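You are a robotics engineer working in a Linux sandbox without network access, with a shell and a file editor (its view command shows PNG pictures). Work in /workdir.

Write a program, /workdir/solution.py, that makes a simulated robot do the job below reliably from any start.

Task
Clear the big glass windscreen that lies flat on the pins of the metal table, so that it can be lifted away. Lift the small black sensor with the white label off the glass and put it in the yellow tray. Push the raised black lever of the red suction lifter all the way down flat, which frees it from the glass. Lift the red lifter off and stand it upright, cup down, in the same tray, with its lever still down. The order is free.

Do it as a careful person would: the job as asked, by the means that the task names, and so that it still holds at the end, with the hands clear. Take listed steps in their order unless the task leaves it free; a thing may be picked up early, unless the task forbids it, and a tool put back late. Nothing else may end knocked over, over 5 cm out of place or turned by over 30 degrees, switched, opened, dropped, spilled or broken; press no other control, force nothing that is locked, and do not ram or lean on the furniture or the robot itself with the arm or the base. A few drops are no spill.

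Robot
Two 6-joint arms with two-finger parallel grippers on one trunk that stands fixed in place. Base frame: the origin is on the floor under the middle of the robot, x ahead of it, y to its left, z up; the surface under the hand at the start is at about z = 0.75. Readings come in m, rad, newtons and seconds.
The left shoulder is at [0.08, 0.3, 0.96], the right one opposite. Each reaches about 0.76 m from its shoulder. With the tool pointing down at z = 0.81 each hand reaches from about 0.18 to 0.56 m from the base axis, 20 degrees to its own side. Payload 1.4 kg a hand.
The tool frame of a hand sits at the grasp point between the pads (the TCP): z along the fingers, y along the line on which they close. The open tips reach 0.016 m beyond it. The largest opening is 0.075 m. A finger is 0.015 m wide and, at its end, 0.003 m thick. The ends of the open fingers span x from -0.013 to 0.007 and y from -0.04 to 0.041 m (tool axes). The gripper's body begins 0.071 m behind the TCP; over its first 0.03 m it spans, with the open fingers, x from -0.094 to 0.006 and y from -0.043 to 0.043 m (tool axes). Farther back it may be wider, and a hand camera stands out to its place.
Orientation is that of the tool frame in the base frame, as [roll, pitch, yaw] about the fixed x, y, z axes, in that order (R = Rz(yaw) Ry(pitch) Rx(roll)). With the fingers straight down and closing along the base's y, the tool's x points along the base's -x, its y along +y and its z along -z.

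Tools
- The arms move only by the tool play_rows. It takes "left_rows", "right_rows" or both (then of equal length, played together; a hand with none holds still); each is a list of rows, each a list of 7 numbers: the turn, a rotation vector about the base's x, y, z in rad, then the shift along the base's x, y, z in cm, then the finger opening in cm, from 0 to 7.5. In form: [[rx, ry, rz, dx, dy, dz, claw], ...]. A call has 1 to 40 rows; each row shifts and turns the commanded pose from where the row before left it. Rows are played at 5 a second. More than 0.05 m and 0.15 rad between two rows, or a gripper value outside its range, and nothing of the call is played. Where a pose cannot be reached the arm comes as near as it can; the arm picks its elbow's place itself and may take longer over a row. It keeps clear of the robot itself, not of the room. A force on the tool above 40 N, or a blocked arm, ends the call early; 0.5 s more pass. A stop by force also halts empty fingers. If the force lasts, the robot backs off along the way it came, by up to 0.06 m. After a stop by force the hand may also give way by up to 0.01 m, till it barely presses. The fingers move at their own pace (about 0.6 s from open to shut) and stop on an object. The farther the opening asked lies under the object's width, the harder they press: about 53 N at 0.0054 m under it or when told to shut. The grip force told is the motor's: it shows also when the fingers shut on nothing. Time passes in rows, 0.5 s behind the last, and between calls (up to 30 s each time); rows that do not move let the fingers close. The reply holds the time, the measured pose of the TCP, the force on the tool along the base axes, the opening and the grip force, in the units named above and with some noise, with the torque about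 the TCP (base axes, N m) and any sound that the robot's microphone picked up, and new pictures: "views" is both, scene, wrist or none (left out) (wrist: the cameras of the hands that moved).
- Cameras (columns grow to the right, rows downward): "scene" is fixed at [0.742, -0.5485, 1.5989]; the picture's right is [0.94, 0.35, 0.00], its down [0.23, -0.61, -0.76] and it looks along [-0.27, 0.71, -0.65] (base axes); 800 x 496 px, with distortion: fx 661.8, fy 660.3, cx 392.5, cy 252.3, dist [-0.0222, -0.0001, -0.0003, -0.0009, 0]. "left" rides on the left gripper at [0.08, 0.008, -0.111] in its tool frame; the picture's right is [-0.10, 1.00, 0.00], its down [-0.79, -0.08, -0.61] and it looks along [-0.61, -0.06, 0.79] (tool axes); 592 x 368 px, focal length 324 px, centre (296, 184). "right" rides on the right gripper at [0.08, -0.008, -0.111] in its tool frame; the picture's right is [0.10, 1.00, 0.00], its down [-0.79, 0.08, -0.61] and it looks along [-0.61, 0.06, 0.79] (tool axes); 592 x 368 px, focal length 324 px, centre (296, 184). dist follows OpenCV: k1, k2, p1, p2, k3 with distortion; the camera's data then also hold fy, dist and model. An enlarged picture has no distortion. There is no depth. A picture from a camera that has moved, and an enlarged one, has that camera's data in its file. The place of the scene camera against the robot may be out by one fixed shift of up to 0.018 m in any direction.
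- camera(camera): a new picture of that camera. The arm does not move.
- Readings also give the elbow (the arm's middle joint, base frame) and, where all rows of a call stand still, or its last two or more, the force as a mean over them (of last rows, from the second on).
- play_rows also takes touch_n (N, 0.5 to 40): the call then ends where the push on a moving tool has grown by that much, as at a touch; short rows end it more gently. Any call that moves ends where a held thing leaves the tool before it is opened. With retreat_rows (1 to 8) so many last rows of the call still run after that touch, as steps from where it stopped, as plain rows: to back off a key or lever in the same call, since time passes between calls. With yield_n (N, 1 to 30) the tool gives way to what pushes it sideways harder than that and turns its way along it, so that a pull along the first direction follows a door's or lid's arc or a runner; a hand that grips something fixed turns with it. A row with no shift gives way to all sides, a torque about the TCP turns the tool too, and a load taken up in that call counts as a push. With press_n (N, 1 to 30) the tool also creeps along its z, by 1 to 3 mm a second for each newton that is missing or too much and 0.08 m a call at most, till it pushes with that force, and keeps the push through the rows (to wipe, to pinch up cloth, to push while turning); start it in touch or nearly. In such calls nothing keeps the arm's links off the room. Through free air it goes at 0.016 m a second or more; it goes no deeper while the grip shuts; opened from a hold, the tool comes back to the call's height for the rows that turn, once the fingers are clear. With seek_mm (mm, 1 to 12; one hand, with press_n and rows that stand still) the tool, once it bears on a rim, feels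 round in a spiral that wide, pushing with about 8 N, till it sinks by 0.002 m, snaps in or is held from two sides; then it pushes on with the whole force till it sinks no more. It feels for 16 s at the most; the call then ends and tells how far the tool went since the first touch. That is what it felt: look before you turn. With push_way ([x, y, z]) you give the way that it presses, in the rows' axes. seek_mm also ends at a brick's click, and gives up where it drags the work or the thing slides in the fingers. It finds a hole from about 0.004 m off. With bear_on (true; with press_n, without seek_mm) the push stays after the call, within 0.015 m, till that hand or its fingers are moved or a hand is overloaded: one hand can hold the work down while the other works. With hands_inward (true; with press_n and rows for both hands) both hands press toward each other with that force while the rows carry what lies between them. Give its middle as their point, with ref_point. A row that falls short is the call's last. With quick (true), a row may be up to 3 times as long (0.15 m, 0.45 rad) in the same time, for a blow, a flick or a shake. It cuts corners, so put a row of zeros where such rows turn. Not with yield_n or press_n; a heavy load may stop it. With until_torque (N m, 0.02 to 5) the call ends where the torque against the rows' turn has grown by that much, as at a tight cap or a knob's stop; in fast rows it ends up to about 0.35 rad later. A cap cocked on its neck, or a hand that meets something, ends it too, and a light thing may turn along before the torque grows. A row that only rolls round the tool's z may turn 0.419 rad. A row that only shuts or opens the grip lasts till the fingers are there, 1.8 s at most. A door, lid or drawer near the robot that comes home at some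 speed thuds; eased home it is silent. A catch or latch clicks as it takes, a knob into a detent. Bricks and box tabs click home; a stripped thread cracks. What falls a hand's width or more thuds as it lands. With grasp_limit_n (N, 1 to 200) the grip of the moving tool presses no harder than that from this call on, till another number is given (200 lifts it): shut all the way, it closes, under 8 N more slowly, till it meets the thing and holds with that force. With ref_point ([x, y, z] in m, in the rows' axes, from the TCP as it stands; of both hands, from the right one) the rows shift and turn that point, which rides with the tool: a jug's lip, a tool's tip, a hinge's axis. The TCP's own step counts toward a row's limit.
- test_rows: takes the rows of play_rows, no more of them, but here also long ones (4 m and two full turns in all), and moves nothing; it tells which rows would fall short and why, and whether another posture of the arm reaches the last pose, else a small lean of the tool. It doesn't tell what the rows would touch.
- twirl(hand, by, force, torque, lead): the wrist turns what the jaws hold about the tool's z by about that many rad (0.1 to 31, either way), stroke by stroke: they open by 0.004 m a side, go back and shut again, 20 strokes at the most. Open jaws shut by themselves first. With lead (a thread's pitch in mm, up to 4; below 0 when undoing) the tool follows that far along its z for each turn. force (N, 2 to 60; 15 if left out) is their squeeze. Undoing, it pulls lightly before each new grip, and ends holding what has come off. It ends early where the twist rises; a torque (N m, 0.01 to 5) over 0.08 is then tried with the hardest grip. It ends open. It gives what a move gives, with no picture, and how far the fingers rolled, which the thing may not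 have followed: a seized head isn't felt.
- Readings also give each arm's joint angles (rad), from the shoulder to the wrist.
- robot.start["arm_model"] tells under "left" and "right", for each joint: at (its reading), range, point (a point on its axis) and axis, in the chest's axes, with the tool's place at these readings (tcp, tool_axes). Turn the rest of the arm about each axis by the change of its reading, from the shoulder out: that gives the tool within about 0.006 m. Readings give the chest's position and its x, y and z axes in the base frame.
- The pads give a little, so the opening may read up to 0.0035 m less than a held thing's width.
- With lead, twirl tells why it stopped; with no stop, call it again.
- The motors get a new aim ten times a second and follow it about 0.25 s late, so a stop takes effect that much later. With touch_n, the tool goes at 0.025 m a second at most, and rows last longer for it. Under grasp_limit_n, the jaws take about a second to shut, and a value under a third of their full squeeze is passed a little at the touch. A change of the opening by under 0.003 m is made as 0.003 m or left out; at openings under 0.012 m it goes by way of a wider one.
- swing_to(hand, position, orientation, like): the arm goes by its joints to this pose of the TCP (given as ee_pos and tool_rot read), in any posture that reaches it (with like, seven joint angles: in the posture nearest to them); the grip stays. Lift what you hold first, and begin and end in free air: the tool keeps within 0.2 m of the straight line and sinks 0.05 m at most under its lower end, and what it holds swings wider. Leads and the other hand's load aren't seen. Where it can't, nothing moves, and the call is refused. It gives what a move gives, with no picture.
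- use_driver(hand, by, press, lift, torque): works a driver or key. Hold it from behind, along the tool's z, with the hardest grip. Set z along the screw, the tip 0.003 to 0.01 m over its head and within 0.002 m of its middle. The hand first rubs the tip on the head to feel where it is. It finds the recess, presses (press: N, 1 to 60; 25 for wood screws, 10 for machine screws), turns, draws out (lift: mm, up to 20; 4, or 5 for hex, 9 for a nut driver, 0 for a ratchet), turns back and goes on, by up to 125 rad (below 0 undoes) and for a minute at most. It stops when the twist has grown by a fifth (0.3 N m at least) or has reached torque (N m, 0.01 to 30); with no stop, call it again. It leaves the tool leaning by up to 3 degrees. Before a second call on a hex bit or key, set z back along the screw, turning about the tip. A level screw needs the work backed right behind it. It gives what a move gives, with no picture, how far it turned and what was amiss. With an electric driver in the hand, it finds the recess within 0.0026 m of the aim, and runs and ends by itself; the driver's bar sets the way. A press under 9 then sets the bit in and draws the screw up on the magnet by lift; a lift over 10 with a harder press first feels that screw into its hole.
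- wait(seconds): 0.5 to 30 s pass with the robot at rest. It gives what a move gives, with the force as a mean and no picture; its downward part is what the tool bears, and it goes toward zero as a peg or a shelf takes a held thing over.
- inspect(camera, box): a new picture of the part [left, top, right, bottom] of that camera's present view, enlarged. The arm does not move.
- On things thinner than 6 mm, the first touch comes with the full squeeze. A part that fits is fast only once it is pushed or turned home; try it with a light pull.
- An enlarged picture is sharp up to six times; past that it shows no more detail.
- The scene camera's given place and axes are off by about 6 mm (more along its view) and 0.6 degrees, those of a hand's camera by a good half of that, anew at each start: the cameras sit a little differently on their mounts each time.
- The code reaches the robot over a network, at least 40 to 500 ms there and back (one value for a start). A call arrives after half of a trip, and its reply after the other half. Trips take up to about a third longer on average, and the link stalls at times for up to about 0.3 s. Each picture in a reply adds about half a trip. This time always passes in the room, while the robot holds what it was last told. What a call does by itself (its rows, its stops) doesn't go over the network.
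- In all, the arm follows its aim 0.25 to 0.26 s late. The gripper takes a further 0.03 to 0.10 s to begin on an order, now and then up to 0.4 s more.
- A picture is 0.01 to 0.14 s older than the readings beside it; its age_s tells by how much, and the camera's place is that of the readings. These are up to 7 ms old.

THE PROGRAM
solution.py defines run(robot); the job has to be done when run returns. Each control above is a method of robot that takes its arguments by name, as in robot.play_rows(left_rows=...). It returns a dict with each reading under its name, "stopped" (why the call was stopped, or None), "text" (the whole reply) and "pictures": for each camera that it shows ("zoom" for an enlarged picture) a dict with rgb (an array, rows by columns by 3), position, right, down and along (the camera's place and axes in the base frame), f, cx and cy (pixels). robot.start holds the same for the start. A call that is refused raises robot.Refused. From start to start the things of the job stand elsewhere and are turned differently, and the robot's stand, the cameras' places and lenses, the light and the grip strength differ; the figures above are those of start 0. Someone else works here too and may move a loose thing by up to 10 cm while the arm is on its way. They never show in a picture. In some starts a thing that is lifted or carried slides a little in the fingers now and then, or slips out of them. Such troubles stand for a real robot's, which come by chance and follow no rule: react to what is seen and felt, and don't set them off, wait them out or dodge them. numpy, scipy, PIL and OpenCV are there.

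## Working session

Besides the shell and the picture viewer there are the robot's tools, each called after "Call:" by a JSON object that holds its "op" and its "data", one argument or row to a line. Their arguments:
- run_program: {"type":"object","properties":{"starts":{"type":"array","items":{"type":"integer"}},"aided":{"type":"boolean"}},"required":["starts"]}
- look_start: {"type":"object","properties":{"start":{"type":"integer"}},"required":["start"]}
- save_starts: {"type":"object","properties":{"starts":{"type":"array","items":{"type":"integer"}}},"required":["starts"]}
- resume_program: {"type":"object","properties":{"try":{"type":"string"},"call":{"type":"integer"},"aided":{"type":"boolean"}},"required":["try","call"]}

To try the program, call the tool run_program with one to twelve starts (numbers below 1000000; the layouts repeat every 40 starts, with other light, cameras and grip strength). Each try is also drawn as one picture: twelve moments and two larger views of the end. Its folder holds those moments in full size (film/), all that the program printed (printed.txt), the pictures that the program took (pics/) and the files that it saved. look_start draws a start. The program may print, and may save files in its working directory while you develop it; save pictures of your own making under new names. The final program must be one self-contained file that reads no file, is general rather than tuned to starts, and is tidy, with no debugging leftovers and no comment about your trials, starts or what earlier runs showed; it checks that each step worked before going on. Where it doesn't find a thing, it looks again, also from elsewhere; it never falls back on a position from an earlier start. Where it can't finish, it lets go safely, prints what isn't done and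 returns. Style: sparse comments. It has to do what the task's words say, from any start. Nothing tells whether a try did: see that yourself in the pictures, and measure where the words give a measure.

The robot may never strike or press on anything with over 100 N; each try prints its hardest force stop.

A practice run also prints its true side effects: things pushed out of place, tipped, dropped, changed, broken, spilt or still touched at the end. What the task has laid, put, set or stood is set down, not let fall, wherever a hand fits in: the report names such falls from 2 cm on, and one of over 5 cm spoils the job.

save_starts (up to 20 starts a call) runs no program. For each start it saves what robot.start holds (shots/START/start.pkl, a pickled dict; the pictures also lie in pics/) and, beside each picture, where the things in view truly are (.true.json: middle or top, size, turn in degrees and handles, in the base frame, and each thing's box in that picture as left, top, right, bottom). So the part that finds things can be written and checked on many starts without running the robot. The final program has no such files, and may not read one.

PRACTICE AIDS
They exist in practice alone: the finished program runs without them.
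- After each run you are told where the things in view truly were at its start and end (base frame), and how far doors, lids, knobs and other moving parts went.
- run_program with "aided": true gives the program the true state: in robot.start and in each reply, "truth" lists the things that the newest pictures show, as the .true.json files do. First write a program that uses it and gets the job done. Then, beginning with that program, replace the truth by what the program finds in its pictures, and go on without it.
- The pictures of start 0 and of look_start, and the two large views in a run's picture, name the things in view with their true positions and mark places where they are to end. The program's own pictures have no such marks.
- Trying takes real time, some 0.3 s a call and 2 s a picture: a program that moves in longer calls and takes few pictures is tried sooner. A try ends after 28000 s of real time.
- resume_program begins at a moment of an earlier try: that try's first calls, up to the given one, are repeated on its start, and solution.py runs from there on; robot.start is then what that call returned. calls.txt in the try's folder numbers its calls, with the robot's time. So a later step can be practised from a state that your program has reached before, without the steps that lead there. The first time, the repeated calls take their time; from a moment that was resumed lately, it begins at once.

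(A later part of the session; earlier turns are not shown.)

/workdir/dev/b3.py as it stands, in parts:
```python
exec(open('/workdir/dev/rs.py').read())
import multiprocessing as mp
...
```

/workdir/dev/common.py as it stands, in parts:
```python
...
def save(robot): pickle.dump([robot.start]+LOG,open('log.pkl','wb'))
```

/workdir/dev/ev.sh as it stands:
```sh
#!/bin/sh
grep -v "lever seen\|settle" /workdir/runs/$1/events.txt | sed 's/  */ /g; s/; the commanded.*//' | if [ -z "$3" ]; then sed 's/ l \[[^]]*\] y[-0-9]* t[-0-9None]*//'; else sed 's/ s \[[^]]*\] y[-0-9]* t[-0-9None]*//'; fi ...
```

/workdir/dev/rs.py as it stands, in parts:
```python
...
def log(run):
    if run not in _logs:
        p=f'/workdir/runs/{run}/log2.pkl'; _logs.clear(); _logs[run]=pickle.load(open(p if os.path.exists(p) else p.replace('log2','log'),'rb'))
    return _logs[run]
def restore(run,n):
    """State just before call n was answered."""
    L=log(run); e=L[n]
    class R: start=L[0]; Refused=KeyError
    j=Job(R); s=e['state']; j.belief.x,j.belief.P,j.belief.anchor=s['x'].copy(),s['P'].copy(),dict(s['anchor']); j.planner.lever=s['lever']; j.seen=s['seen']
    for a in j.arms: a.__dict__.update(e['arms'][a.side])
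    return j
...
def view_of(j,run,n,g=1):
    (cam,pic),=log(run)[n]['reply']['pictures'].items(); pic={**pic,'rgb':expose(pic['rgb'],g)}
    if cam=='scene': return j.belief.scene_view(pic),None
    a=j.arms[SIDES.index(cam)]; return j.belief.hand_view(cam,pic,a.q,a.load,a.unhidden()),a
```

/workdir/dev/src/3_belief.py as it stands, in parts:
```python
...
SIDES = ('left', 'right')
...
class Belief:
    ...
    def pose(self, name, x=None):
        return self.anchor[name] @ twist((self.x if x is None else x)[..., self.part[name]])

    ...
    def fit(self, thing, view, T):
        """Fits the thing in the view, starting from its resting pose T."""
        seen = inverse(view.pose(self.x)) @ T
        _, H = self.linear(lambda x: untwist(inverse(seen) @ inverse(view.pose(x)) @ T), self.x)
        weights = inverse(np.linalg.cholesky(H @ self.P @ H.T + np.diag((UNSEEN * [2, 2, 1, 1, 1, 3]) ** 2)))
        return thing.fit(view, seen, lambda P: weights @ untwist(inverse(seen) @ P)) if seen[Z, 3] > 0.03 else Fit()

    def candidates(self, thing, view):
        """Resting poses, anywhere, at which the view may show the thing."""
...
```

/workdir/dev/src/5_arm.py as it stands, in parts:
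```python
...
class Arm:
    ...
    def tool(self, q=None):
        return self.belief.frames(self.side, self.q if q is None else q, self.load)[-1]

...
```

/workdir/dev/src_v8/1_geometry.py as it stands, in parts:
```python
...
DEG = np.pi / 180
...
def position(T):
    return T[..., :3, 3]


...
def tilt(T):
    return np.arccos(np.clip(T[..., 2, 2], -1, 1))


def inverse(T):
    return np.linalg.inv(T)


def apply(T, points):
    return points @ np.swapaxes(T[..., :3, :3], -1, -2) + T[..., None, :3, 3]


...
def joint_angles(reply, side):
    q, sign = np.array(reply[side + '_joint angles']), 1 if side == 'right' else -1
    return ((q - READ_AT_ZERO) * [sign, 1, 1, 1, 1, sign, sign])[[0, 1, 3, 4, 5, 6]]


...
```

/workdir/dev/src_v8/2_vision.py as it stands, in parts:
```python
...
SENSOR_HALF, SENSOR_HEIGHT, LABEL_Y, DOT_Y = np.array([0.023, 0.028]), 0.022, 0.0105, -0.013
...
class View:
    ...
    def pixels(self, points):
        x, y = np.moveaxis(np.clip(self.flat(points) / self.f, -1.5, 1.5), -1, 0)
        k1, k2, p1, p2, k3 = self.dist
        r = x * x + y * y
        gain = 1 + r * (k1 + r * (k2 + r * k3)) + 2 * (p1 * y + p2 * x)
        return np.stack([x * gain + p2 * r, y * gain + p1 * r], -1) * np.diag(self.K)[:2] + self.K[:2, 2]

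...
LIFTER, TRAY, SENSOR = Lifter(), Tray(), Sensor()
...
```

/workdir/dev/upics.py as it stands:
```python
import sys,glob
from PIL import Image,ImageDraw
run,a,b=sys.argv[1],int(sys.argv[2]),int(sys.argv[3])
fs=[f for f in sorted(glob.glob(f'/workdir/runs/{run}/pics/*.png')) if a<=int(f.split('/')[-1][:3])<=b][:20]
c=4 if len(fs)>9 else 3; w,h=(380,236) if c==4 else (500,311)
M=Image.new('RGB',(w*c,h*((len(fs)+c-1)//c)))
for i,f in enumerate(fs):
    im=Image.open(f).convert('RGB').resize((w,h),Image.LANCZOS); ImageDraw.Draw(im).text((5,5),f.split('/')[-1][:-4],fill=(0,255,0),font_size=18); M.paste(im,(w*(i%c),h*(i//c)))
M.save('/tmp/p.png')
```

Call:
{"op": "run_program", "data": {
  "starts": [47,207,247,0,40,80,120,280,23,22,239,274],
  "aided": true
}}

```text
start 47: the program ran to its end; ended at 354 s after 141 calls; force stops 0; side effects: none; picture: runs/047_start47/film.png
truly, at the start (base frame, m): rain sensor middle [0.426, -0.519, 0.981], turned 15.0 degrees; kit tray top [0.351, -0.177, 0.754], turned 172.0 degrees; red lifter lever middle [0.503, -0.352, 1.014], turned to 51.9 degrees (shut 0.0, open 52.0); suction lifter middle [0.513, -0.364, 1.005], turned -135.0 degrees; near stop roller middle [0.215, -0.484, 0.901], turned to -6.8 degrees (shut 0.0, open 360.0); far stop roller middle [-0.047, -0.745, 0.901], turned to 0.0 degrees (shut 0.0, open 360.0)
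truly, at the end (base frame, m): rain sensor middle [0.416, -0.158, 0.765], turned 3.0 degrees; red lifter lever middle [0.303, -0.175, 0.791], turned to -0.0 degrees (shut 0.0, open 52.0); suction lifter middle [0.33, -0.179, 0.802], turned -98.0 degrees; near stop roller middle [0.215, -0.484, 0.901], turned to -6.8 degrees (shut 0.0, open 360.0); black-edged windscreen middle [0.483, -0.899, 0.937], turned 135.0 degrees; far stop roller middle [-0.047, -0.745, 0.901], turned to 0.0 degrees (shut 0.0, open 360.0)
truly, parts that move: red lifter lever turns from 0 (shut) to 52 (open) degrees: 51.9 at the start, -0 to 51.9 on the way, -0 at the end; near stop roller turns from 0 (shut) to 360 (open) degrees: -6.8 at the start, -6.8 to -6.8 on the way, -6.8 at the end; far stop roller turns from 0 (shut) to 360 (open) degrees: 0 at the start, 0 to 0 on the way, 0 at the end; glass feeler slides from 0 (shut) to 25 (open) mm: 10.8 at the start, 10.8 to 10.8 on the way, 10.8 at the end
Setback: the sensor is nowhere to be seen.
Done.
calls 141 time 353.1 cpu 36

start 207: the program ran to its end; ended at 227 s after 113 calls; force stops 0; side effects: none; picture: runs/047_start207/film.png
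truly, at the start (base frame, m): rain sensor middle [0.426, -0.519, 0.981], turned 15.0 degrees; kit tray top [0.351, -0.177, 0.754], turned 172.0 degrees; red lifter lever middle [0.503, -0.352, 1.014], turned to 51.9 degrees (shut 0.0, open 52.0); suction lifter middle [0.513, -0.364, 1.005], turned -135.0 degrees; near stop roller middle [0.215, -0.484, 0.901], turned to -1.1 degrees (shut 0.0, open 360.0); far stop roller middle [-0.047, -0.745, 0.901], turned to 0.0 degrees (shut 0.0, open 360.0)
truly, at the end (base frame, m): rain sensor middle [0.29, -0.195, 0.765], turned -165.0 degrees; red lifter lever middle [0.357, -0.17, 0.791], turned to -0.0 degrees (shut 0.0, open 52.0); suction lifter middle [0.384, -0.174, 0.802], turned -99.0 degrees; near stop roller middle [0.215, -0.484, 0.901], turned to -1.1 degrees (shut 0.0, open 360.0); black-edged windscreen middle [0.483, -0.899, 0.937], turned 135.0 degrees; far stop roller middle [-0.047, -0.745, 0.901], turned to 0.0 degrees (shut 0.0, open 360.0)
truly, parts that move: red lifter lever turns from 0 (shut) to 52 (open) degrees: 51.9 at the start, -0 to 51.9 on the way, -0 at the end; near stop roller turns from 0 (shut) to 360 (open) degrees: -1.1 at the start, -1.1 to -1.1 on the way, -1.1 at the end; far stop roller turns from 0 (shut) to 360 (open) degrees: 0 at the start, 0 to 0 on the way, 0 at the end; glass feeler slides from 0 (shut) to 25 (open) mm: 10.8 at the start, 10.8 to 10.8 on the way, 10.8 at the end
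Done.
calls 113 time 226.3 cpu 21

start 247: the program ran to its end; ended at 259 s after 113 calls; force stops 0; side effects: none; picture: runs/047_start247/film.png
truly, at the start (base frame, m): rain sensor middle [0.426, -0.519, 0.981], turned 15.0 degrees; kit tray top [0.351, -0.177, 0.754], turned 172.0 degrees; red lifter lever middle [0.503, -0.352, 1.014], turned to 51.9 degrees (shut 0.0, open 52.0); suction lifter middle [0.513, -0.364, 1.005], turned -135.0 degrees; near stop roller middle [0.215, -0.484, 0.901], turned to 6.3 degrees (shut 0.0, open 360.0); far stop roller middle [-0.047, -0.745, 0.901], turned to 0.0 degrees (shut 0.0, open 360.0)
truly, at the end (base frame, m): rain sensor middle [0.285, -0.201, 0.765], turned -164.0 degrees; kit tray top [0.352, -0.178, 0.754], turned 172.0 degrees; red lifter lever middle [0.35, -0.173, 0.791], turned to -0.0 degrees (shut 0.0, open 52.0); suction lifter middle [0.377, -0.177, 0.802], turned -98.0 degrees; near stop roller middle [0.215, -0.484, 0.901], turned to 6.3 degrees (shut 0.0, open 360.0); black-edged windscreen middle [0.483, -0.899, 0.937], turned 135.0 degrees; far stop roller middle [-0.047, -0.745, 0.901], turned to 0.0 degrees (shut 0.0, open 360.0)
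truly, parts that move: red lifter lever turns from 0 (shut) to 52 (open) degrees: 51.9 at the start, 0 to 51.9 on the way, -0 at the end; near stop roller turns from 0 (shut) to 360 (open) degrees: 6.3 at the start, 6.3 to 6.3 on the way, 6.3 at the end; far stop roller turns from 0 (shut) to 360 (open) degrees: 0 at the start, 0 to 0 on the way, 0 at the end; glass feeler slides from 0 (shut) to 25 (open) mm: 10.8 at the start, 10.8 to 10.8 on the way, 10.8 at the end
Done.
calls 113 time 258.1 cpu 18

start 0: the program ran to its end; ended at 477 s after 230 calls; force stops 0; side effects: none; picture: runs/047_start0/film.png
truly, at the start (base frame, m): rain sensor middle [0.784, -0.043, 0.98], turned 12.0 degrees; kit tray top [0.369, 0.077, 0.754], turned -63.0 degrees; red lifter lever middle [0.704, 0.106, 1.014], turned to 51.9 degrees (shut 0.0, open 52.0); suction lifter middle [0.72, 0.106, 1.005], turned -90.0 degrees; near stop roller middle [0.594, -0.19, 0.901], turned to 0.0 degrees (shut 0.0, open 360.0); kit tray middle [0.369, 0.077, 0.767], turned -63.0 degrees; far stop roller middle [0.594, -0.56, 0.901], turned to 0.0 degrees (shut 0.0, open 360.0)
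truly, at the end (base frame, m): rain sensor middle [0.315, 0.122, 0.765], turned 132.0 degrees; kit tray top [0.37, 0.077, 0.754], turned -63.0 degrees; red lifter lever middle [0.364, 0.042, 0.791], turned to -0.0 degrees (shut 0.0, open 52.0); suction lifter middle [0.386, 0.057, 0.802], turned -56.0 degrees
truly, parts that move: red lifter lever turns from 0 (shut) to 52 (open) degrees: 51.9 at the start, -0 to 51.9 on the way, -0 at the end; near stop roller turns from 0 (shut) to 360 (open) degrees: 0 at the start, 0 to 0 on the way, 0 at the end; far stop roller turns from 0 (shut) to 360 (open) degrees: 0 at the start, 0 to 0 on the way, 0 at the end; glass feeler slides from 0 (shut) to 25 (open) mm: 10.8 at the start, 10.8 to 10.8 on the way, 10.8 at the end
Setback: the sensor did not follow the finger.
Done.
calls 230 time 476.5 cpu 66

start 40: the program ran to its end; ended at 769 s after 299 calls; force stops 0; side effects: none; picture: runs/047_start40/film.png
truly, at the start (base frame, m): rain sensor middle [0.784, -0.043, 0.98], turned 12.0 degrees; kit tray top [0.369, 0.077, 0.754], turned -63.0 degrees; red lifter lever middle [0.704, 0.106, 1.014], turned to 51.9 degrees (shut 0.0, open 52.0); suction lifter middle [0.72, 0.106, 1.005], turned -90.0 degrees; near stop roller middle [0.594, -0.19, 0.901], turned to 0.0 degrees (shut 0.0, open 360.0); kit tray middle [0.369, 0.077, 0.767], turned -63.0 degrees; far stop roller middle [0.594, -0.56, 0.901], turned to 0.0 degrees (shut 0.0, open 360.0)
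truly, at the end (base frame, m): rain sensor middle [0.372, 0.15, 0.765], turned -69.0 degrees; kit tray top [0.373, 0.077, 0.754], turned -63.0 degrees; red lifter lever middle [0.365, 0.051, 0.791], turned to -0.0 degrees (shut 0.0, open 52.0); suction lifter middle [0.391, 0.059, 0.802], turned -73.0 degrees; far stop roller middle [0.594, -0.56, 0.901], turned to 0.0 degrees (shut 0.0, open 360.0)
truly, parts that move: red lifter lever turns from 0 (shut) to 52 (open) degrees: 51.9 at the start, -0 to 51.9 on the way, -0 at the end; near stop roller turns from 0 (shut) to 360 (open) degrees: 0 at the start, 0 to 0 on the way, 0 at the end; far stop roller turns from 0 (shut) to 360 (open) degrees: 0 at the start, 0 to 0 on the way, 0 at the end; glass feeler slides from 0 (shut) to 25 (open) mm: 10.8 at the start, 10.8 to 10.8 on the way, 10.8 at the end
Setback: the sensor did not follow the finger.
Setback: the sensor did not follow the finger.
Setback: the right arm cannot reach that.
Setback: the sensor did not follow the finger.
Setback: the sensor did not follow the finger.
Setback: the right arm cannot reach that.
Setback: the right arm cannot reach that.
Setback: the right arm cannot reach that.
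Setback: the right arm cannot reach that.
Done.
calls 299 time 769.1 cpu 107

start 80: the program ran to its end; ended at 490 s after 198 calls; force stops 0; side effects: none; picture: runs/047_start80/film.png
truly, at the start (base frame, m): rain sensor middle [0.784, -0.043, 0.98], turned 12.0 degrees; kit tray top [0.369, 0.077, 0.754], turned -63.0 degrees; red lifter lever middle [0.704, 0.106, 1.014], turned to 51.9 degrees (shut 0.0, open 52.0); suction lifter middle [0.72, 0.106, 1.005], turned -90.0 degrees; near stop roller middle [0.594, -0.19, 0.901], turned to 0.0 degrees (shut 0.0, open 360.0); kit tray middle [0.369, 0.077, 0.767], turned -63.0 degrees; far stop roller middle [0.594, -0.56, 0.901], turned to 0.0 degrees (shut 0.0, open 360.0)
truly, at the end (base frame, m): rain sensor middle [0.372, 0.004, 0.765], turned 93.0 degrees; kit tray top [0.372, 0.075, 0.754], turned -63.0 degrees; red lifter lever middle [0.343, 0.083, 0.791], turned to -0.0 degrees (shut 0.0, open 52.0); suction lifter middle [0.367, 0.095, 0.802], turned -63.0 degrees
truly, parts that move: red lifter lever turns from 0 (shut) to 52 (open) degrees: 51.9 at the start, -0 to 51.9 on the way, -0 at the end; near stop roller turns from 0 (shut) to 360 (open) degrees: 0 at the start, 0 to 0 on the way, 0 at the end; far stop roller turns from 0 (shut) to 360 (open) degrees: 0 at the start, 0 to 0 on the way, 0 at the end; glass feeler slides from 0 (shut) to 25 (open) mm: 10.8 at the start, 10.8 to 10.8 on the way, 10.8 at the end
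Done.
calls 198 time 489.4 cpu 58

start 120: the program ran to its end; ended at 429 s after 169 calls; force stops 5, the hardest at 40 N; side effects: none; picture: runs/047_start120/film.png
truly, at the start (base frame, m): rain sensor middle [0.784, -0.043, 0.98], turned 12.0 degrees; kit tray top [0.369, 0.077, 0.754], turned -63.0 degrees; red lifter lever middle [0.704, 0.106, 1.014], turned to 51.9 degrees (shut 0.0, open 52.0); suction lifter middle [0.72, 0.106, 1.005], turned -90.0 degrees; near stop roller middle [0.594, -0.19, 0.901], turned to 0.0 degrees (shut 0.0, open 360.0); kit tray middle [0.369, 0.077, 0.767], turned -63.0 degrees; far stop roller middle [0.594, -0.56, 0.901], turned to 0.0 degrees (shut 0.0, open 360.0)
truly, at the end (base frame, m): rain sensor middle [0.789, -0.044, 0.98], turned 12.0 degrees; red lifter lever middle [0.371, 0.035, 0.791], turned to -0.0 degrees (shut 0.0, open 52.0); suction lifter middle [0.388, 0.056, 0.802], turned -40.0 degrees; far stop roller middle [0.594, -0.56, 0.901], turned to 0.0 degrees (shut 0.0, open 360.0)
truly, parts that move: red lifter lever turns from 0 (shut) to 52 (open) degrees: 51.9 at the start, -0 to 51.9 on the way, -0 at the end; near stop roller turns from 0 (shut) to 360 (open) degrees: 0 at the start, 0 to 0 on the way, 0 at the end; far stop roller turns from 0 (shut) to 360 (open) degrees: 0 at the start, 0 to 0 on the way, 0 at the end; glass feeler slides from 0 (shut) to 25 (open) mm: 10.8 at the start, 10.8 to 10.8 on the way, 10.8 at the end
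Setback: the sensor did not follow the finger.
Setback: the right arm cannot reach that.
Setback: the tray has moved, or what the hand holds.
Setback: the left arm cannot reach that.
Setback: the left arm had to stop (stopped in row 4 (left hand): the force on the tool passed its limit at 40 N (the readings are from after the stop); the commanded pose is now the measured one).
Setback: the left arm cannot reach that.
Setback: the left arm cannot reach that.
Setback: the left arm had to stop (stopped in row 4 (left hand): the force on the tool passed its limit at 40 N (the readings are from after the stop); the commanded pose is now the measured one).
Setback: the left arm had to stop (stopped in row 4 (left hand): the force on the tool passed its limit at 40 N (the readings are from after the stop); the commanded pose is now the measured one).
Setback: the left arm had to stop (stopped in row 4 (left hand): the force on the tool passed its limit at 40 N (the readings are from after the stop); the commanded pose is now the measured one).
Setback: the left arm had to stop (stopped in row 3 (left hand): the force on the tool passed its limit at 40 N (the readings are from after the stop); the commanded pose is now the measured one).
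Not done: the sensor does not stand in the tray.
calls 169 time 427.9 cpu 70

start 280: the program ran to its end; ended at 610 s after 257 calls; force stops 0; side effects: none; picture: runs/047_start280/film.png
truly, at the start (base frame, m): rain sensor middle [0.784, -0.043, 0.98], turned 12.0 degrees; kit tray top [0.369, 0.077, 0.754], turned -63.0 degrees; red lifter lever middle [0.704, 0.106, 1.014], turned to 51.9 degrees (shut 0.0, open 52.0); suction lifter middle [0.72, 0.106, 1.005], turned -90.0 degrees; near stop roller middle [0.594, -0.19, 0.901], turned to 0.0 degrees (shut 0.0, open 360.0); kit tray middle [0.369, 0.077, 0.767], turned -63.0 degrees; far stop roller middle [0.594, -0.56, 0.901], turned to 0.0 degrees (shut 0.0, open 360.0)
truly, at the end (base frame, m): rain sensor middle [0.358, 0.147, 0.765], turned 105.0 degrees; kit tray top [0.37, 0.078, 0.754], turned -63.0 degrees; red lifter lever middle [0.357, 0.039, 0.791], turned to -0.0 degrees (shut 0.0, open 52.0); suction lifter middle [0.38, 0.054, 0.802], turned -57.0 degrees; far stop roller middle [0.594, -0.56, 0.901], turned to 0.0 degrees (shut 0.0, open 360.0)
truly, parts that move: red lifter lever turns from 0 (shut) to 52 (open) degrees: 51.9 at the start, -0 to 51.9 on the way, -0 at the end; near stop roller turns from 0 (shut) to 360 (open) degrees: 0 at the start, 0 to 0 on the way, 0 at the end; far stop roller turns from 0 (shut) to 360 (open) degrees: 0 at the start, 0 to 0 on the way, 0 at the end; glass feeler slides from 0 (shut) to 25 (open) mm: 10.8 at the start, 10.8 to 10.8 on the way, 10.8 at the end
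Setback: the sensor did not follow the finger.
Setback: the sensor met something on its way down.
Done.
calls 257 time 609.1 cpu 57

start 23: the program ran to its end; ended at 331 s after 148 calls; force stops 0; side effects: none; picture: runs/047_start23/film.png
truly, at the start (base frame, m): rain sensor middle [0.695, -0.133, 0.984], turned -78.0 degrees; kit tray top [0.333, -0.101, 0.754], turned -4.0 degrees; red lifter lever middle [0.604, 0.106, 1.014], turned to 51.9 degrees (shut 0.0, open 52.0); suction lifter middle [0.62, 0.106, 1.005], turned -90.0 degrees; near stop roller middle [0.494, -0.19, 0.901], turned to 0.0 degrees (shut 0.0, open 360.0); kit tray middle [0.333, -0.101, 0.767], turned -4.0 degrees; far stop roller middle [0.494, -0.56, 0.901], turned to 0.0 degrees (shut 0.0, open 360.0)
truly, at the end (base frame, m): rain sensor middle [0.268, -0.125, 0.765], turned 19.0 degrees; kit tray top [0.334, -0.101, 0.754], turned -5.0 degrees; red lifter lever middle [0.335, -0.103, 0.791], turned to -0.0 degrees (shut 0.0, open 52.0); suction lifter middle [0.361, -0.101, 0.802], turned -87.0 degrees; far stop roller middle [0.494, -0.56, 0.901], turned to 0.0 degrees (shut 0.0, open 360.0)
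truly, parts that move: red lifter lever turns from 0 (shut) to 52 (open) degrees: 51.9 at the start, -0 to 51.9 on the way, -0 at the end; near stop roller turns from 0 (shut) to 360 (open) degrees: 0 at the start, 0 to 0 on the way, 0 at the end; far stop roller turns from 0 (shut) to 360 (open) degrees: 0 at the start, 0 to 0 on the way, 0 at the end
Done.
calls 148 time 331.2 cpu 42

start 22: the program ran to its end; ended at 261 s after 121 calls; force stops 0; side effects: none; picture: runs/047_start22/film.png
truly, at the start (base frame, m): rain sensor middle [0.622, -0.155, 0.983], turned -171.0 degrees; kit tray top [0.408, -0.145, 0.754], turned 167.0 degrees; red lifter lever middle [0.654, 0.056, 1.014], turned to 51.9 degrees (shut 0.0, open 52.0); suction lifter middle [0.67, 0.056, 1.005], turned -90.0 degrees; near stop roller middle [0.544, -0.24, 0.901], turned to 0.0 degrees (shut 0.0, open 360.0); kit tray middle [0.408, -0.145, 0.767], turned 167.0 degrees; far stop roller middle [0.544, -0.61, 0.901], turned to 0.0 degrees (shut 0.0, open 360.0)
truly, at the end (base frame, m): rain sensor middle [0.354, -0.105, 0.765], turned 154.0 degrees; kit tray top [0.409, -0.147, 0.754], turned 167.0 degrees; red lifter lever middle [0.407, -0.157, 0.791], turned to -0.0 degrees (shut 0.0, open 52.0); suction lifter middle [0.434, -0.163, 0.802], turned -103.0 degrees; far stop roller middle [0.544, -0.61, 0.901], turned to 0.0 degrees (shut 0.0, open 360.0)
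truly, parts that move: red lifter lever turns from 0 (shut) to 52 (open) degrees: 51.9 at the start, -0 to 51.9 on the way, -0 at the end; near stop roller turns from 0 (shut) to 360 (open) degrees: 0 at the start, 0 to 0 on the way, 0 at the end; far stop roller turns from 0 (shut) to 360 (open) degrees: 0 at the start, 0 to 0 on the way, 0 at the end; glass feeler slides from 0 (shut) to 25 (open) mm: 10.8 at the start, 10.8 to 10.8 on the way, 10.8 at the end
Done.
calls 121 time 261.2 cpu 19

start 239: the program ran to its end; ended at 402 s after 164 calls; force stops 0; side effects: none; picture: runs/047_start239/film.png
truly, at the start (base frame, m): rain sensor middle [0.773, -0.189, 0.985], turned 112.0 degrees; kit tray top [0.339, 0.136, 0.754], turned 99.0 degrees; red lifter lever middle [0.654, 0.056, 1.014], turned to 51.9 degrees (shut 0.0, open 52.0); suction lifter middle [0.67, 0.056, 1.005], turned -90.0 degrees; near stop roller middle [0.544, -0.24, 0.901], turned to 0.0 degrees (shut 0.0, open 360.0); kit tray middle [0.339, 0.136, 0.767], turned 99.0 degrees; far stop roller middle [0.544, -0.61, 0.901], turned to 0.0 degrees (shut 0.0, open 360.0); glass feeler middle [0.79, 0.37, 0.88], slid to 0.0108 (shut 0.0, open 0.025)
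truly, at the end (base frame, m): rain sensor middle [0.318, 0.07, 0.765], turned 70.0 degrees; kit tray top [0.34, 0.137, 0.754], turned 99.0 degrees; red lifter lever middle [0.327, 0.145, 0.791], turned to -0.0 degrees (shut 0.0, open 52.0); suction lifter middle [0.344, 0.166, 0.802], turned -38.0 degrees; far stop roller middle [0.544, -0.61, 0.901], turned to 0.0 degrees (shut 0.0, open 360.0)
truly, parts that move: red lifter lever turns from 0 (shut) to 52 (open) degrees: 51.9 at the start, -0 to 51.9 on the way, -0 at the end; near stop roller turns from 0 (shut) to 360 (open) degrees: 0 at the start, 0 to 0 on the way, 0 at the end; far stop roller turns from 0 (shut) to 360 (open) degrees: 0 at the start, 0 to 0 on the way, 0 at the end; glass feeler slides from 0 (shut) to 25 (open) mm: 10.8 at the start, 10.8 to 10.8 on the way, 10.8 at the end
Done.
calls 164 time 402.1 cpu 48

start 274: the program ran to its end; ended at 515 s after 195 calls; force stops 0; side effects: none; picture: runs/047_start274/film.png
truly, at the start (base frame, m): rain sensor middle [0.774, 0.028, 0.978], turned 74.0 degrees; kit tray top [0.366, 0.103, 0.754], turned -9.0 degrees; red lifter lever middle [0.654, 0.156, 1.014], turned to 51.9 degrees (shut 0.0, open 52.0); suction lifter middle [0.67, 0.156, 1.005], turned -90.0 degrees; near stop roller middle [0.544, -0.14, 0.901], turned to 0.0 degrees (shut 0.0, open 360.0); kit tray middle [0.366, 0.103, 0.767], turned -9.0 degrees; far stop roller middle [0.544, -0.51, 0.901], turned to 0.0 degrees (shut 0.0, open 360.0); glass feeler middle [0.79, 0.47, 0.88], slid to 0.0108 (shut 0.0, open 0.025)
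truly, at the end (base frame, m): rain sensor middle [0.437, 0.123, 0.765], turned 11.0 degrees; kit tray top [0.369, 0.103, 0.754], turned -9.0 degrees; red lifter lever middle [0.326, 0.103, 0.791], turned to -0.0 degrees (shut 0.0, open 52.0); suction lifter middle [0.353, 0.103, 0.802], turned -89.0 degrees; far stop roller middle [0.544, -0.51, 0.901], turned to 0.0 degrees (shut 0.0, open 360.0)
truly, parts that move: red lifter lever turns from 0 (shut) to 52 (open) degrees: 51.9 at the start, -0 to 51.9 on the way, -0 at the end; near stop roller turns from 0 (shut) to 360 (open) degrees: 0 at the start, 0 to 0 on the way, 0 at the end; far stop roller turns from 0 (shut) to 360 (open) degrees: 0 at the start, 0 to 0 on the way, 0 at the end; glass feeler slides from 0 (shut) to 25 (open) mm: 10.8 at the start, 10.8 to 10.8 on the way, 10.8 at the end
Done.
calls 195 time 515.0 cpu 94
```

```bash
cd /workdir && dev/ev.sh 047_start120 0-400 | grep -v "sight \(tray\|lifter\)\|SETBACK in fetch\|SETBACK in drag" | sed 's/ y12 t4//' | cut -c1-125 | awk '$1<=30 || $1>=128 || /SETBACK/ || /^ *[0-9]+ [0-9.]+ (left|right) \[/' | head -110; dev/ev.sh 047_start40 0-400 | grep -B3 "SETBACK in approach\|SETBACK in drag_sensor the right" | cut -c1-130 | head -40; tail -2 runs/047_start40/events.txt
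```

```text
 0 0.0 sight sensor scene MISS 0.70/1.0 -0.07/1.0 -0.14/1.0 -0.75/1.0 d [nan nan nan] range nan 
 1 3.6 grip 0 0.0 s [784 -43 980]
 3 13.7 grip 0.075 0.075 s [784 -43 980]
 5 16.9 grip 0 0.0 s [784 -43 980]
 7 26.8 grip 0.075 0.075 s [784 -43 980]
 8 27.9 FIND sensor
 9 27.9 sight sensor scene MISS 0.70/1.0 -0.06/1.0 -0.15/1.0 -0.24/1.0 d [nan nan nan] range nan 
 9 27.9 LOOK lifter
 11 42.4 travel right miss [0 0 0] lean 52 q [ 0.52 0.67 0.73 0.82 -0.16 1.72] s [784 -43 980]
 12 42.4 LOOK tray
 14 54.1 travel right miss [1 1 8] lean 31 q [ 0.91 0.63 1.19 0.98 0.4 -0.71] s [784 -43 980]
 16 62.2 travel right miss [-1 -1 2] lean 63 q [ 0.41 0.37 0.5 1.35 0.63 -1.67] s [784 -43 980]
 17 62.2 sight sensor hand ok NEW 0.91/1.0 0.09/1.0 -0.38/1.0 -0.74/1.0 d [nan nan nan] range 0.57 err [ 3 -4 0 -1]
 17 62.2 FETCH_SENSOR
 17 62.2 LOOK sensor
 18 75.2 travel right miss [0 0 5] lean 96 q [ 0.37 1.15 0.46 -0.09 -0.22 -1.68] s [784 -43 980]
 19 75.2 sight sensor hand ok 1.06/1.0 d [2.1 0.1 8.6] range 0.20 err [ 6 6 -1 0]
 19 75.2 APPROACH cost 11.4 lean 82
 20 79.0 grip 0.04 0.04 s [784 -43 980]
 21 81.9 travel right miss [2 0 0] lean 85 q [ 0.33 1.26 0.23 0.24 -0.26 -1.55] s [784 -43 980]
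 22 81.9 sight sensor hand ok -1.55/1.0 1.02/1.0 -0.22/0.8 -0.22/0.8 d [-3. -1.9 0.9] range 0.18 err [ 5 7 -1 0]
 23 86.5 slide [ 2 -1 -11] [ 770 -54 1030] s [784 -43 980] 51.9
 27 93.4 DRAG_SENSOR
 28 95.9 slide [1 2 2] [ 769 -51 1018] s [785 -43 980] 51.9
 29 97.8 slide [ 1 3 -1] [ 769 -50 1016] s [787 -42 979] 51.9
 30 101.5 slide [ 1 1 -1] [ 760 -54 1016] s [784 -42 981] y13 t5 51.9
 38 119.3 SETBACK in approach the right arm cannot reach that
 92 252.4 SETBACK in approach the tray has moved, or what the hand holds
 92 252.4 SETBACK in place_lifter the tray has moved, or what the hand holds
128 322.8 sight sensor hand ok NEW -1.56/1.0 0.95/1.0 -0.04/1.0 -0.04/1.0 d [ 3. -6.3 13.1] range 0.19 err [21 -7 2 1]
128 322.8 SETBACK in approach the left arm cannot reach that
128 322.8 FETCH_SENSOR
128 322.8 LOOK sensor
129 330.1 travel left miss [ 2 1 -7] lean 87 q [-0.42 1.03 0.48 -0. 0.49 1.69] s [784 -42 979] tray[28 6]
130 330.1 sight sensor hand ok NEW 1.05/1.0 d [ 0.6 9. -9. ] range 0.21 err [12 2 1 0]
130 330.1 APPROACH cost 15.6 lean 82
131 334.4 travel left miss [0 0 0] lean 85 q [-0.44 1.2 0.32 0. 0.25 1.55] s [784 -42 979] tray[28 6]
132 334.4 sight sensor hand ok -1.67/1.0 -0.03/1.0 0.95/1.0 0.95/1.0 d [ 3.7 -2.9 1.4] range 0.18 err [14 2 1 0]
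133 339.1 STOP stopped in row 4 (left hand): the force on the tool passed its limit at 40 N (the readings are from after the 
134 340.3 SETBACK in approach the left arm had to stop (stopped in row 4 (left hand): the force on the tool passed its limit 
134 340.3 FETCH_SENSOR
134 340.3 LOOK sensor
135 344.4 travel left miss [ 1 -1 -7] lean 82 q [-0.47 1.02 0.44 0.14 0.3 1.67] s [786 -43 980] tray[28 6]
136 344.4 sight sensor hand ok 1.04/1.0 d [0. 0.8 2.4] range 0.22 err [12 2 0 0]
136 344.4 APPROACH cost 16.1 lean 82
137 348.5 travel left miss [-1 0 1] lean 85 q [-0.44 1.2 0.31 0.02 0.26 1.55] s [786 -43 980] tray[28 6]
138 348.5 sight sensor hand ok NEW 0.98/1.0 d [-0.5 -9.4 4.8] range 0.19 err [22 0 0 1]
138 348.5 SETBACK in approach the left arm cannot reach that
138 348.5 FETCH_SENSOR
138 348.5 LOOK sensor
139 353.5 travel left miss [ 0 -2 -5] lean 92 q [-0.52 1.11 0.43 -0.13 0.1 1.67] s [786 -43 980] tray[28 6]
140 353.5 sight sensor hand ok NEW 1.07/1.0 d [ 1.9 9.6 -4.6] range 0.20 err [11 1 0 1]
140 353.5 APPROACH cost 16.4 lean 82
141 357.9 travel left miss [-1 0 -9] lean 84 q [-0.45 1.21 0.31 0.03 0.24 1.54] s [786 -43 980] tray[28 6]
142 357.9 sight sensor hand ok NEW 0.95/1.0 d [ 0.5 -10.3 5. ] range 0.19 err [23 -2 0 1]
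142 357.9 SETBACK in approach the left arm cannot reach that
142 357.9 FETCH_SENSOR
142 357.9 LOOK sensor
143 363.2 travel left miss [ 2 1 -6] lean 86 q [-0.41 1.03 0.49 0. 0.49 1.72] s [786 -43 980] tray[28 6]
144 363.2 sight sensor hand ok NEW -1.45/1.0 1.01/1.0 -0.02/1.0 -0.02/1.0 d [-0.7 10.3 -6.3] range 0.21 err [12 4 -1 0]
144 363.2 APPROACH cost 15.7 lean 82
145 370.0 travel left miss [-1 -1 -5] lean 85 q [-0.44 1.2 0.33 0.02 0.25 1.54] s [786 -43 980] tray[28 6]
146 370.0 sight sensor hand ok -1.50/1.0 -0.03/1.0 0.95/1.0 0.96/1.0 d [ 3.4 -1.4 1.2] range 0.18 err [14 4 0 0]
147 374.6 STOP stopped in row 4 (left hand): the force on the tool passed its limit at 40 N (the readings are from after the 
148 375.8 SETBACK in approach the left arm had to stop (stopped in row 4 (left hand): the force on the tool passed its limit 
148 375.8 FETCH_SENSOR
148 375.8 LOOK sensor
149 380.5 travel left miss [ 2 1 -10] lean 75 q [-0.4 0.92 0.49 0.34 0.46 1.74] s [787 -44 980] tray[28 6]
150 380.5 sight sensor hand ok 1.04/1.0 d [-1.3 -1. -0.8] range 0.24 err [13 5 0 0]
150 380.5 APPROACH cost 16.0 lean 82
151 385.3 travel left miss [ 0 -1 -5] lean 84 q [-0.44 1.2 0.31 0.03 0.25 1.54] s [787 -44 980] tray[28 6]
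152 385.3 sight sensor hand ok 0.95/1.0 d [ 3. -1.5 0.4] range 0.18 err [13 5 0 0]
153 387.8 STOP stopped in row 4 (left hand): the force on the tool passed its limit at 40 N (the readings are from after the 
154 388.9 SETBACK in approach the left arm had to stop (stopped in row 4 (left hand): the force on the tool passed its limit 
154 388.9 FETCH_SENSOR
154 388.9 LOOK sensor
155 393.3 travel left miss [ 2 1 -10] lean 87 q [-0.34 1.02 0.42 0.06 0.67 1.78] s [788 -44 980] tray[28 6]
156 393.3 sight sensor hand ok 1.08/1.0 d [-2.1 -0.7 -0.1] range 0.25 err [13 4 0 0]
156 393.3 APPROACH cost 16.3 lean 82
157 398.1 travel left miss [ 0 -1 -1] lean 85 q [-0.44 1.21 0.29 0.04 0.25 1.54] s [788 -44 980] tray[28 6]
158 398.1 sight sensor hand ok 0.96/1.0 d [ 2.2 -1. 0. ] range 0.19 err [13 4 0 0]
159 400.5 STOP stopped in row 4 (left hand): the force on the tool passed its limit at 40 N (the readings are from after the 
160 401.6 SETBACK in approach the left arm had to stop (stopped in row 4 (left hand): the force on the tool passed its limit 
160 401.6 FETCH_SENSOR
160 401.6 LOOK sensor
161 405.9 travel left miss [ 1 -2 -10] lean 77 q [-0.47 0.99 0.41 0.27 0.2 1.75] s [789 -44 980] tray[28 6]
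162 405.9 sight sensor hand ok 1.06/1.0 d [-0.9 1.7 3.2] range 0.24 err [12 4 0 0]
162 405.9 APPROACH cost 16.7 lean 82
163 410.5 travel left miss [-1 0 -5] lean 84 q [-0.44 1.2 0.31 0.05 0.25 1.55] s [789 -44 980] tray[28 6]
164 410.5 sight sensor hand ok 0.95/1.0 d [ 0.8 -2.3 -1.4] range 0.19 err [13 3 -1 0]
165 412.6 STOP stopped in row 3 (left hand): the force on the tool passed its limit at 40 N (the readings are from after the 
166 413.8 SETBACK in approach the left arm had to stop (stopped in row 3 (left hand): the force on the tool passed its limit 
169 427.9 sight sensor scene ok 0.74/1.0 0.74/1.0 -0.06/1.0 -0.14/1.0 d [-0.3 -0.6 -0. ] range 1.75 err [13 4 -1 0]
169 427.9 left [-0.2 3.3 -0.6 3.4 -1.1 0.8] [17. 9.1 15.2] [ 0.3 0.2 -0.3] [-1.7 -1.7 1.9]
169 427.9 right [-0.1 1.4 0.1 -5.4 -1.4 -0.9] [-18.9 -5.1 12. ] [ 0.2 -0.2 -0.1] [0.8 3.7 0.7]
 58 150.1 APPROACH cost 11.2 lean 82
 59 154.6 travel right miss [ 1 1 -7] lean 84 q [ 0.33 1.3 0.16 0.27 -0.25 -1.55] s [782 -43 980] y13 t4
 60 154.6 sight sensor hand ok 0.95/1.0 d [ 1.5 -2.2 -0.1] range 0.18 err [ 2 10 -2 0]
 60 154.6 SETBACK in approach the right arm cannot reach that
--
174 408.4 APPROACH cost 12.0 lean 82
175 412.5 travel right miss [ 0 -1 10] lean 86 q [ 0.33 1.25 0.22 0.23 -0.24 -1.55] s [781 -43 979] y13 t4 tray[24 8]
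176 412.5 sight sensor hand ok 0.98/1.0 d [-1.2 -1.7 0.1] range 0.19 err [ 3 3 1 -1]
176 412.5 SETBACK in approach the right arm cannot reach that
--
180 421.9 sight sensor hand ok -0.18/1.0 1.00/1.0 -0.04/1.0 -0.04/1.0 d [-3.3 -1.5 -0.5] range 0.19 err [ 3 3 1 -1]
181 425.7 slide [ 0 0 -3] [ 763 -56 1039] s [781 -43 979] y13 t4 tray[24 8] -0.0
182 427.2 DRAG_SENSOR
182 427.2 SETBACK in drag_sensor the right arm cannot reach that
--
201 481.2 APPROACH cost 11.7 lean 80
202 485.6 travel right miss [ 0 0 13] lean 84 q [ 0.33 1.24 0.19 0.3 -0.25 -1.57] s [781 -43 980] y13 t4 tray[24 8]
203 485.6 sight sensor hand ok 1.01/1.0 d [-0.8 -1.7 0.1] range 0.20 err [ 0 2 0 -1]
203 485.6 SETBACK in approach the right arm cannot reach that
--
207 497.2 sight sensor hand ok 1.00/1.0 d [-0. -0.7 -0.3] range 0.20 err [ 0 2 0 -1]
208 499.0 slide [ 1 -1 2] [ 759 -58 1043] s [781 -43 980] y13 t4 tray[24 8] -0.0
208 499.0 DRAG_SENSOR
208 499.0 SETBACK in drag_sensor the right arm cannot reach that
299 769.1 left [-1.4  0.1  0.1  5.8 -1.2 -0. ] [22.7 10.9 -2.6] [-0.1 -0.1 -0.3] [-2.5  3.6 -0.7]
299 769.1 right [ 0.1  3.5 -5.8 -2.2 -0.4 -0.1] [-28.2  -7.7   4.4] [-0.1  0.1  0.2] [ -1.   -0.2 -10.5]
```

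```bash
cd /workdir && cat > dev/b4.py <<'EOF'
exec(open('/workdir/dev/rs.py').read())
run=sys.argv[1]; L=log(run); side=sys.argv[2]
for n in range(int(sys.argv[3]),int(sys.argv[4])+1):
    e=L[n]; r=e['reply']
    if e['name']=='camera': continue
    j=restore(run,n); a=j.arms[SIDES.index(side)]; q=joint_angles(r,side)
    print(n,e['name'],len(e['args'].get(side+'_rows',[])),'q',q,'goal',e['arms'][side]['goal'],'F',np.array(r[side+'_force']).round(),'tool',(1000*position(a.tool(q))).round(),'goal',(1000*position(a.tool(a.goal))).round(), (r['stopped'] or '')[:16])
EOF
OMP_NUM_THREADS=1 python3 dev/b4.py 047_start120 left 129 166; python3 dev/upics.py 047_start120 128 152; dev/ev.sh 047_start120 30-40 | cut -c1-140
```

```text
129 play_rows 10 q [-0.422  1.026  0.483 -0.001  0.487  1.688] goal [-0.423  1.017  0.484 -0.006  0.491  1.687] F [ 8. -4.  1.] tool [ 745.  -33. 1101.] goal [ 743.  -34. 1108.] 
131 play_rows 10 q [-0.443  1.203  0.322  0.001  0.252  1.548] goal [-0.444  1.205  0.313  0.015  0.246  1.545] F [-12.   6.  -1.] tool [ 777.  -21. 1042.] goal [ 777.  -21. 1042.] 
133 play_rows 6 q [-0.44   1.234  0.305  0.025  0.253  1.553] goal [-0.441  1.243  0.22   0.072  0.255  1.544] F [ 6. -2. -0.] tool [ 778.  -19. 1019.] goal [ 779.  -21. 1042.] stopped in row 4
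134 swing_to 0 q [-0.44   1.18   0.366  0.01   0.253  1.552] goal [-0.44   1.147  0.4   -0.023  0.253  1.553] F [15. -7.  1.] tool [ 774.  -17. 1032.] goal [ 772.  -16. 1048.] 
135 play_rows 8 q [-0.466  1.019  0.437  0.142  0.297  1.667] goal [-0.463  1.01   0.432  0.148  0.304  1.667] F [10. -5.  2.] tool [ 744.  -33. 1088.] goal [ 743.  -32. 1095.] 
137 play_rows 9 q [-0.443  1.203  0.306  0.018  0.257  1.546] goal [-0.443  1.209  0.289  0.036  0.252  1.542] F [-13.   6.  -2.] tool [ 776.  -20. 1043.] goal [ 776.  -19. 1042.] 
139 play_rows 10 q [-0.522  1.11   0.432 -0.13   0.1    1.67 ] goal [-0.52   1.1    0.439 -0.135  0.096  1.673] F [10. -5.  1.] tool [ 751.  -45. 1091.] goal [ 751.  -42. 1097.] 
141 play_rows 10 q [-0.447  1.21   0.31   0.031  0.245  1.545] goal [-0.445  1.213  0.282  0.039  0.252  1.544] F [-17.   7.  -3.] tool [ 775.  -21. 1033.] goal [ 776.  -21. 1042.] 
143 play_rows 11 q [-0.415  1.035  0.493  0.004  0.487  1.716] goal [-0.415  1.021  0.503 -0.002  0.494  1.714] F [12. -5.  2.] tool [ 749.  -28. 1086.] goal [ 746.  -28. 1092.] 
145 play_rows 11 q [-0.442  1.199  0.327  0.017  0.253  1.545] goal [-0.44   1.198  0.316  0.021  0.253  1.543] F [-12.   6.  -2.] tool [ 776.  -18. 1036.] goal [ 776.  -17. 1041.] 
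147 play_rows 5 q [-0.438  1.222  0.306  0.029  0.26   1.552] goal [-0.439  1.229  0.239  0.068  0.257  1.543] F [ 2. -2. -1.] tool [ 777.  -17. 1024.] goal [ 778.  -17. 1042.] stopped in row 4
148 swing_to 0 q [-0.44   1.164  0.369  0.017  0.259  1.552] goal [-0.438  1.136  0.4   -0.019  0.26   1.552] F [15. -7.  1.] tool [ 772.  -16. 1039.] goal [ 771.  -14. 1053.] 
149 play_rows 13 q [-0.401  0.916  0.491  0.336  0.461  1.735] goal [-0.402  0.904  0.493  0.328  0.464  1.734] F [ 8. -4.  2.] tool [ 731.   -4. 1091.] goal [ 729.   -5. 1100.] 
151 play_rows 13 q [-0.44   1.204  0.308  0.032  0.252  1.543] goal [-0.439  1.202  0.299  0.033  0.251  1.542] F [-22.  10.  -3.] tool [ 776.  -17. 1037.] goal [ 776.  -16. 1042.] 
153 play_rows 5 q [-0.436  1.237  0.308  0.055  0.253  1.543] goal [-0.437  1.222  0.251  0.059  0.256  1.543] F [10. -5. -1.] tool [ 777.  -15. 1003.] goal [ 777.  -16. 1042.] stopped in row 4
154 swing_to 0 q [-0.436  1.185  0.359  0.034  0.253  1.543] goal [-0.436  1.152  0.4    0.008  0.253  1.543] F [15. -7.  1.] tool [ 774.  -13. 1022.] goal [ 771.  -12. 1033.] 
155 play_rows 11 q [-0.34   1.018  0.425  0.062  0.67   1.777] goal [-0.341  1.01   0.417  0.06   0.676  1.78 ] F [10. -4.  2.] tool [ 749.   -2. 1117.] goal [ 747.   -3. 1127.] 
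157 play_rows 13 q [-0.438  1.208  0.289  0.038  0.252  1.543] goal [-0.437  1.204  0.292  0.038  0.25   1.543] F [ 2. -1.  0.] tool [ 775.  -17. 1040.] goal [ 776.  -16. 1042.] 
159 play_rows 4 q [-0.436  1.23   0.319  0.045  0.252  1.543] goal [-0.436  1.218  0.256  0.059  0.254  1.544] F [16. -7. -1.] tool [ 775.  -16. 1005.] goal [ 776.  -16. 1042.] stopped in row 4
160 swing_to 0 q [-0.438  1.171  0.376  0.029  0.252  1.543] goal [-0.436  1.15   0.4    0.004  0.252  1.543] F [16. -7. -0.] tool [ 771.  -15. 1025.] goal [ 770.  -13. 1035.] 
161 play_rows 9 q [-0.475  0.99   0.411  0.266  0.197  1.754] goal [-0.473  0.974  0.414  0.265  0.199  1.758] F [ 8. -4.  0.] tool [ 740.  -21. 1092.] goal [ 739.  -19. 1102.] 
163 play_rows 11 q [-0.44   1.196  0.31   0.045  0.25   1.55 ] goal [-0.438  1.202  0.293  0.04   0.255  1.544] F [-10.   5.  -1.] tool [ 774.  -15. 1037.] goal [ 775.  -15. 1042.] 
165 play_rows 4 q [-0.438  1.232  0.301  0.067  0.252  1.546] goal [-0.435  1.215  0.266  0.053  0.255  1.544] F [10. -5. -1.] tool [ 774.  -16. 1008.] goal [ 775.  -15. 1042.] stopped in row 3
166 swing_to 0 q [-0.438  1.182  0.364  0.043  0.252  1.546] goal [-0.438  1.143  0.4    0.017  0.252  1.546] F [11. -5.  1.] tool [ 771.  -15. 1020.] goal [ 768.  -14. 1037.] 
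 30 101.5 slide [ 1 1 -1] [ 760 -54 1016] s [784 -42 981] y13 t5 51.9
 31 103.5 slide [1 1 1] [ 761 -54 1018] s [784 -42 979] y12 t4 51.9
 32 105.6 slide [ 1 1 -8] [ 760 -55 1034] s [784 -42 979] y12 t4 51.9
 32 105.6 LOOK sensor
 33 107.9 travel right miss [ 2 1 -8] lean 93 q [ 0.34 1.13 0.45 -0. -0.24 -1.61] s [784 -42 979] y12 t4
 34 107.9 sight sensor hand ok 1.06/1.0 d [ 1.6 -3.7 8. ] range 0.20 err [2 9 0 0]
 34 107.9 SETBACK in drag_sensor the sensor did not follow the finger
 34 107.9 SETBACK in fetch_sensor the sensor did not follow the finger
 34 107.9 FETCH_SENSOR
 34 107.9 LOOK sensor
 35 114.6 travel right miss [ 1 2 -9] lean 93 q [ 0.35 1.13 0.45 -0. -0.24 -1.61] s [784 -42 979] y12 t4
 36 114.6 sight sensor hand ok 1.06/1.0 d [0.6 0.5 0.6] range 0.20 err [ 2 10 0 0]
 36 114.6 APPROACH cost 11.6 lean 82
 37 119.3 travel right miss [2 0 4] lean 85 q [ 0.33 1.27 0.19 0.25 -0.26 -1.54] s [784 -42 979] y12 t4
 38 119.3 sight sensor hand ok NEW -1.37/1.0 1.03/1.0 -0.09/1.0 -0.10/1.0 d [-2.8 -8.2 5.8] range 0.19 err [12 13 1 1]
 38 119.3 SETBACK in approach the right arm cannot reach that
 38 119.3 SETBACK in fetch_sensor the right arm cannot reach that
 38 119.3 PUSH_LEVER
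 38 119.3 LOOK lifter
```

View /tmp/p.png

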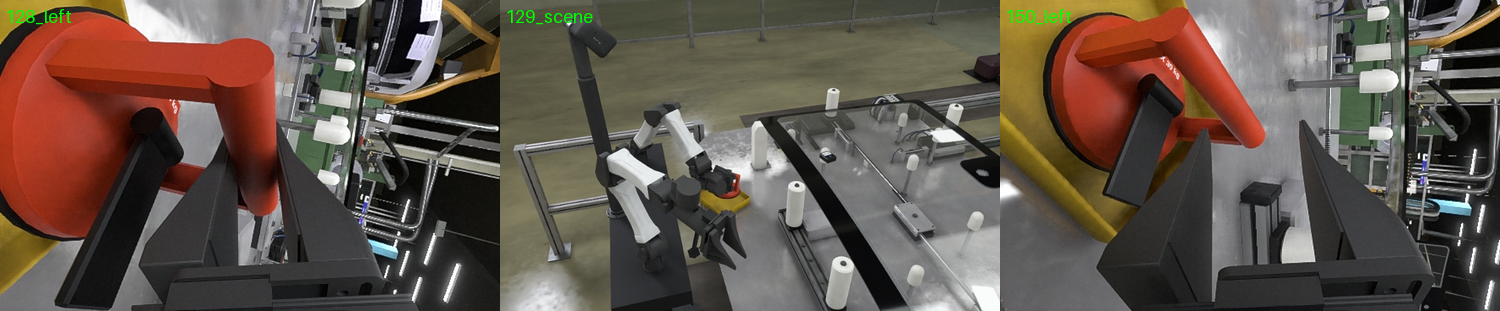

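```bash
cd /workdir && cat > dev/b5.py <<'EOF'
exec(open('/workdir/dev/rs.py').read())
from PIL import Image
run=sys.argv[1]; L=log(run); tiles=[]
for n in map(int,sys.argv[2:]):
    j=restore(run,n); b=j.belief; v,a=view_of(j,run,n); cam=inverse(v.pose(b.x)); before=cam@b.pose('sensor')
    fits=[b.fit(SENSOR,v,T) for T in [b.pose('sensor'),*b.candidates(SENSOR,v)]]; f=max(fits,key=merit)
    c=v.pixels(apply(f.pose,np.array([[0,0,0.011]])))[0]; x0,y0=(c-[70,70]).astype(int).clip(0); S=4
    im=cv2.resize(np.pad(v.rgb,((0,140),(0,140),(0,0)))[y0:y0+140,x0:x0+140],None,fx=S,fy=S,interpolation=cv2.INTER_CUBIC)
    im=(255*(im/255.)**0.7).astype(np.uint8)
    for T,col in ((before,(255,0,0)),(f.pose,(0,255,0))):
        for z in (0,SENSOR_HEIGHT):
            p=v.pixels(apply(T,np.array([[sx*SENSOR_HALF[0],sy*SENSOR_HALF[1],z] for sx,sy in ((1,1),(1,-1),(-1,-1),(-1,1))])))
            cv2.polylines(im,[((p-[x0,y0]+0.5)*S).round().astype(np.int32)],True,col,1)
    eye=position(inverse(f.pose)); W=v.pose(b.x)@f.pose
    print(n,'q%.2f'%f.quality,'eye',eye,'elev %.0f'%np.degrees(np.arctan2(eye[2]-0.022,np.hypot(*eye[:2]))),'fit in world',position(W),'tilt %.1f'%(tilt(W)/DEG),'belief',position(b.pose('sensor')))
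    tiles.append(im)
Image.fromarray(np.hstack(tiles)).save('/tmp/p.png')
EOF
OMP_NUM_THREADS=1 python3 dev/b5.py 047_start120 36 38 138
```

```text
36 q1.06 eye [-0.112 -0.125  0.118] elev 30 fit in world [ 0.786 -0.031  0.966] tilt 3.5 belief [ 0.786 -0.034  0.968]
38 q1.03 eye [-0.104 -0.128  0.078] elev 19 fit in world [ 0.794 -0.033  0.973] tilt 3.1 belief [ 0.786 -0.033  0.968]
138 q0.98 eye [-0.03   0.161  0.096] elev 24 fit in world [ 0.809 -0.044  0.968] tilt 3.2 belief [ 0.798 -0.042  0.969]
```

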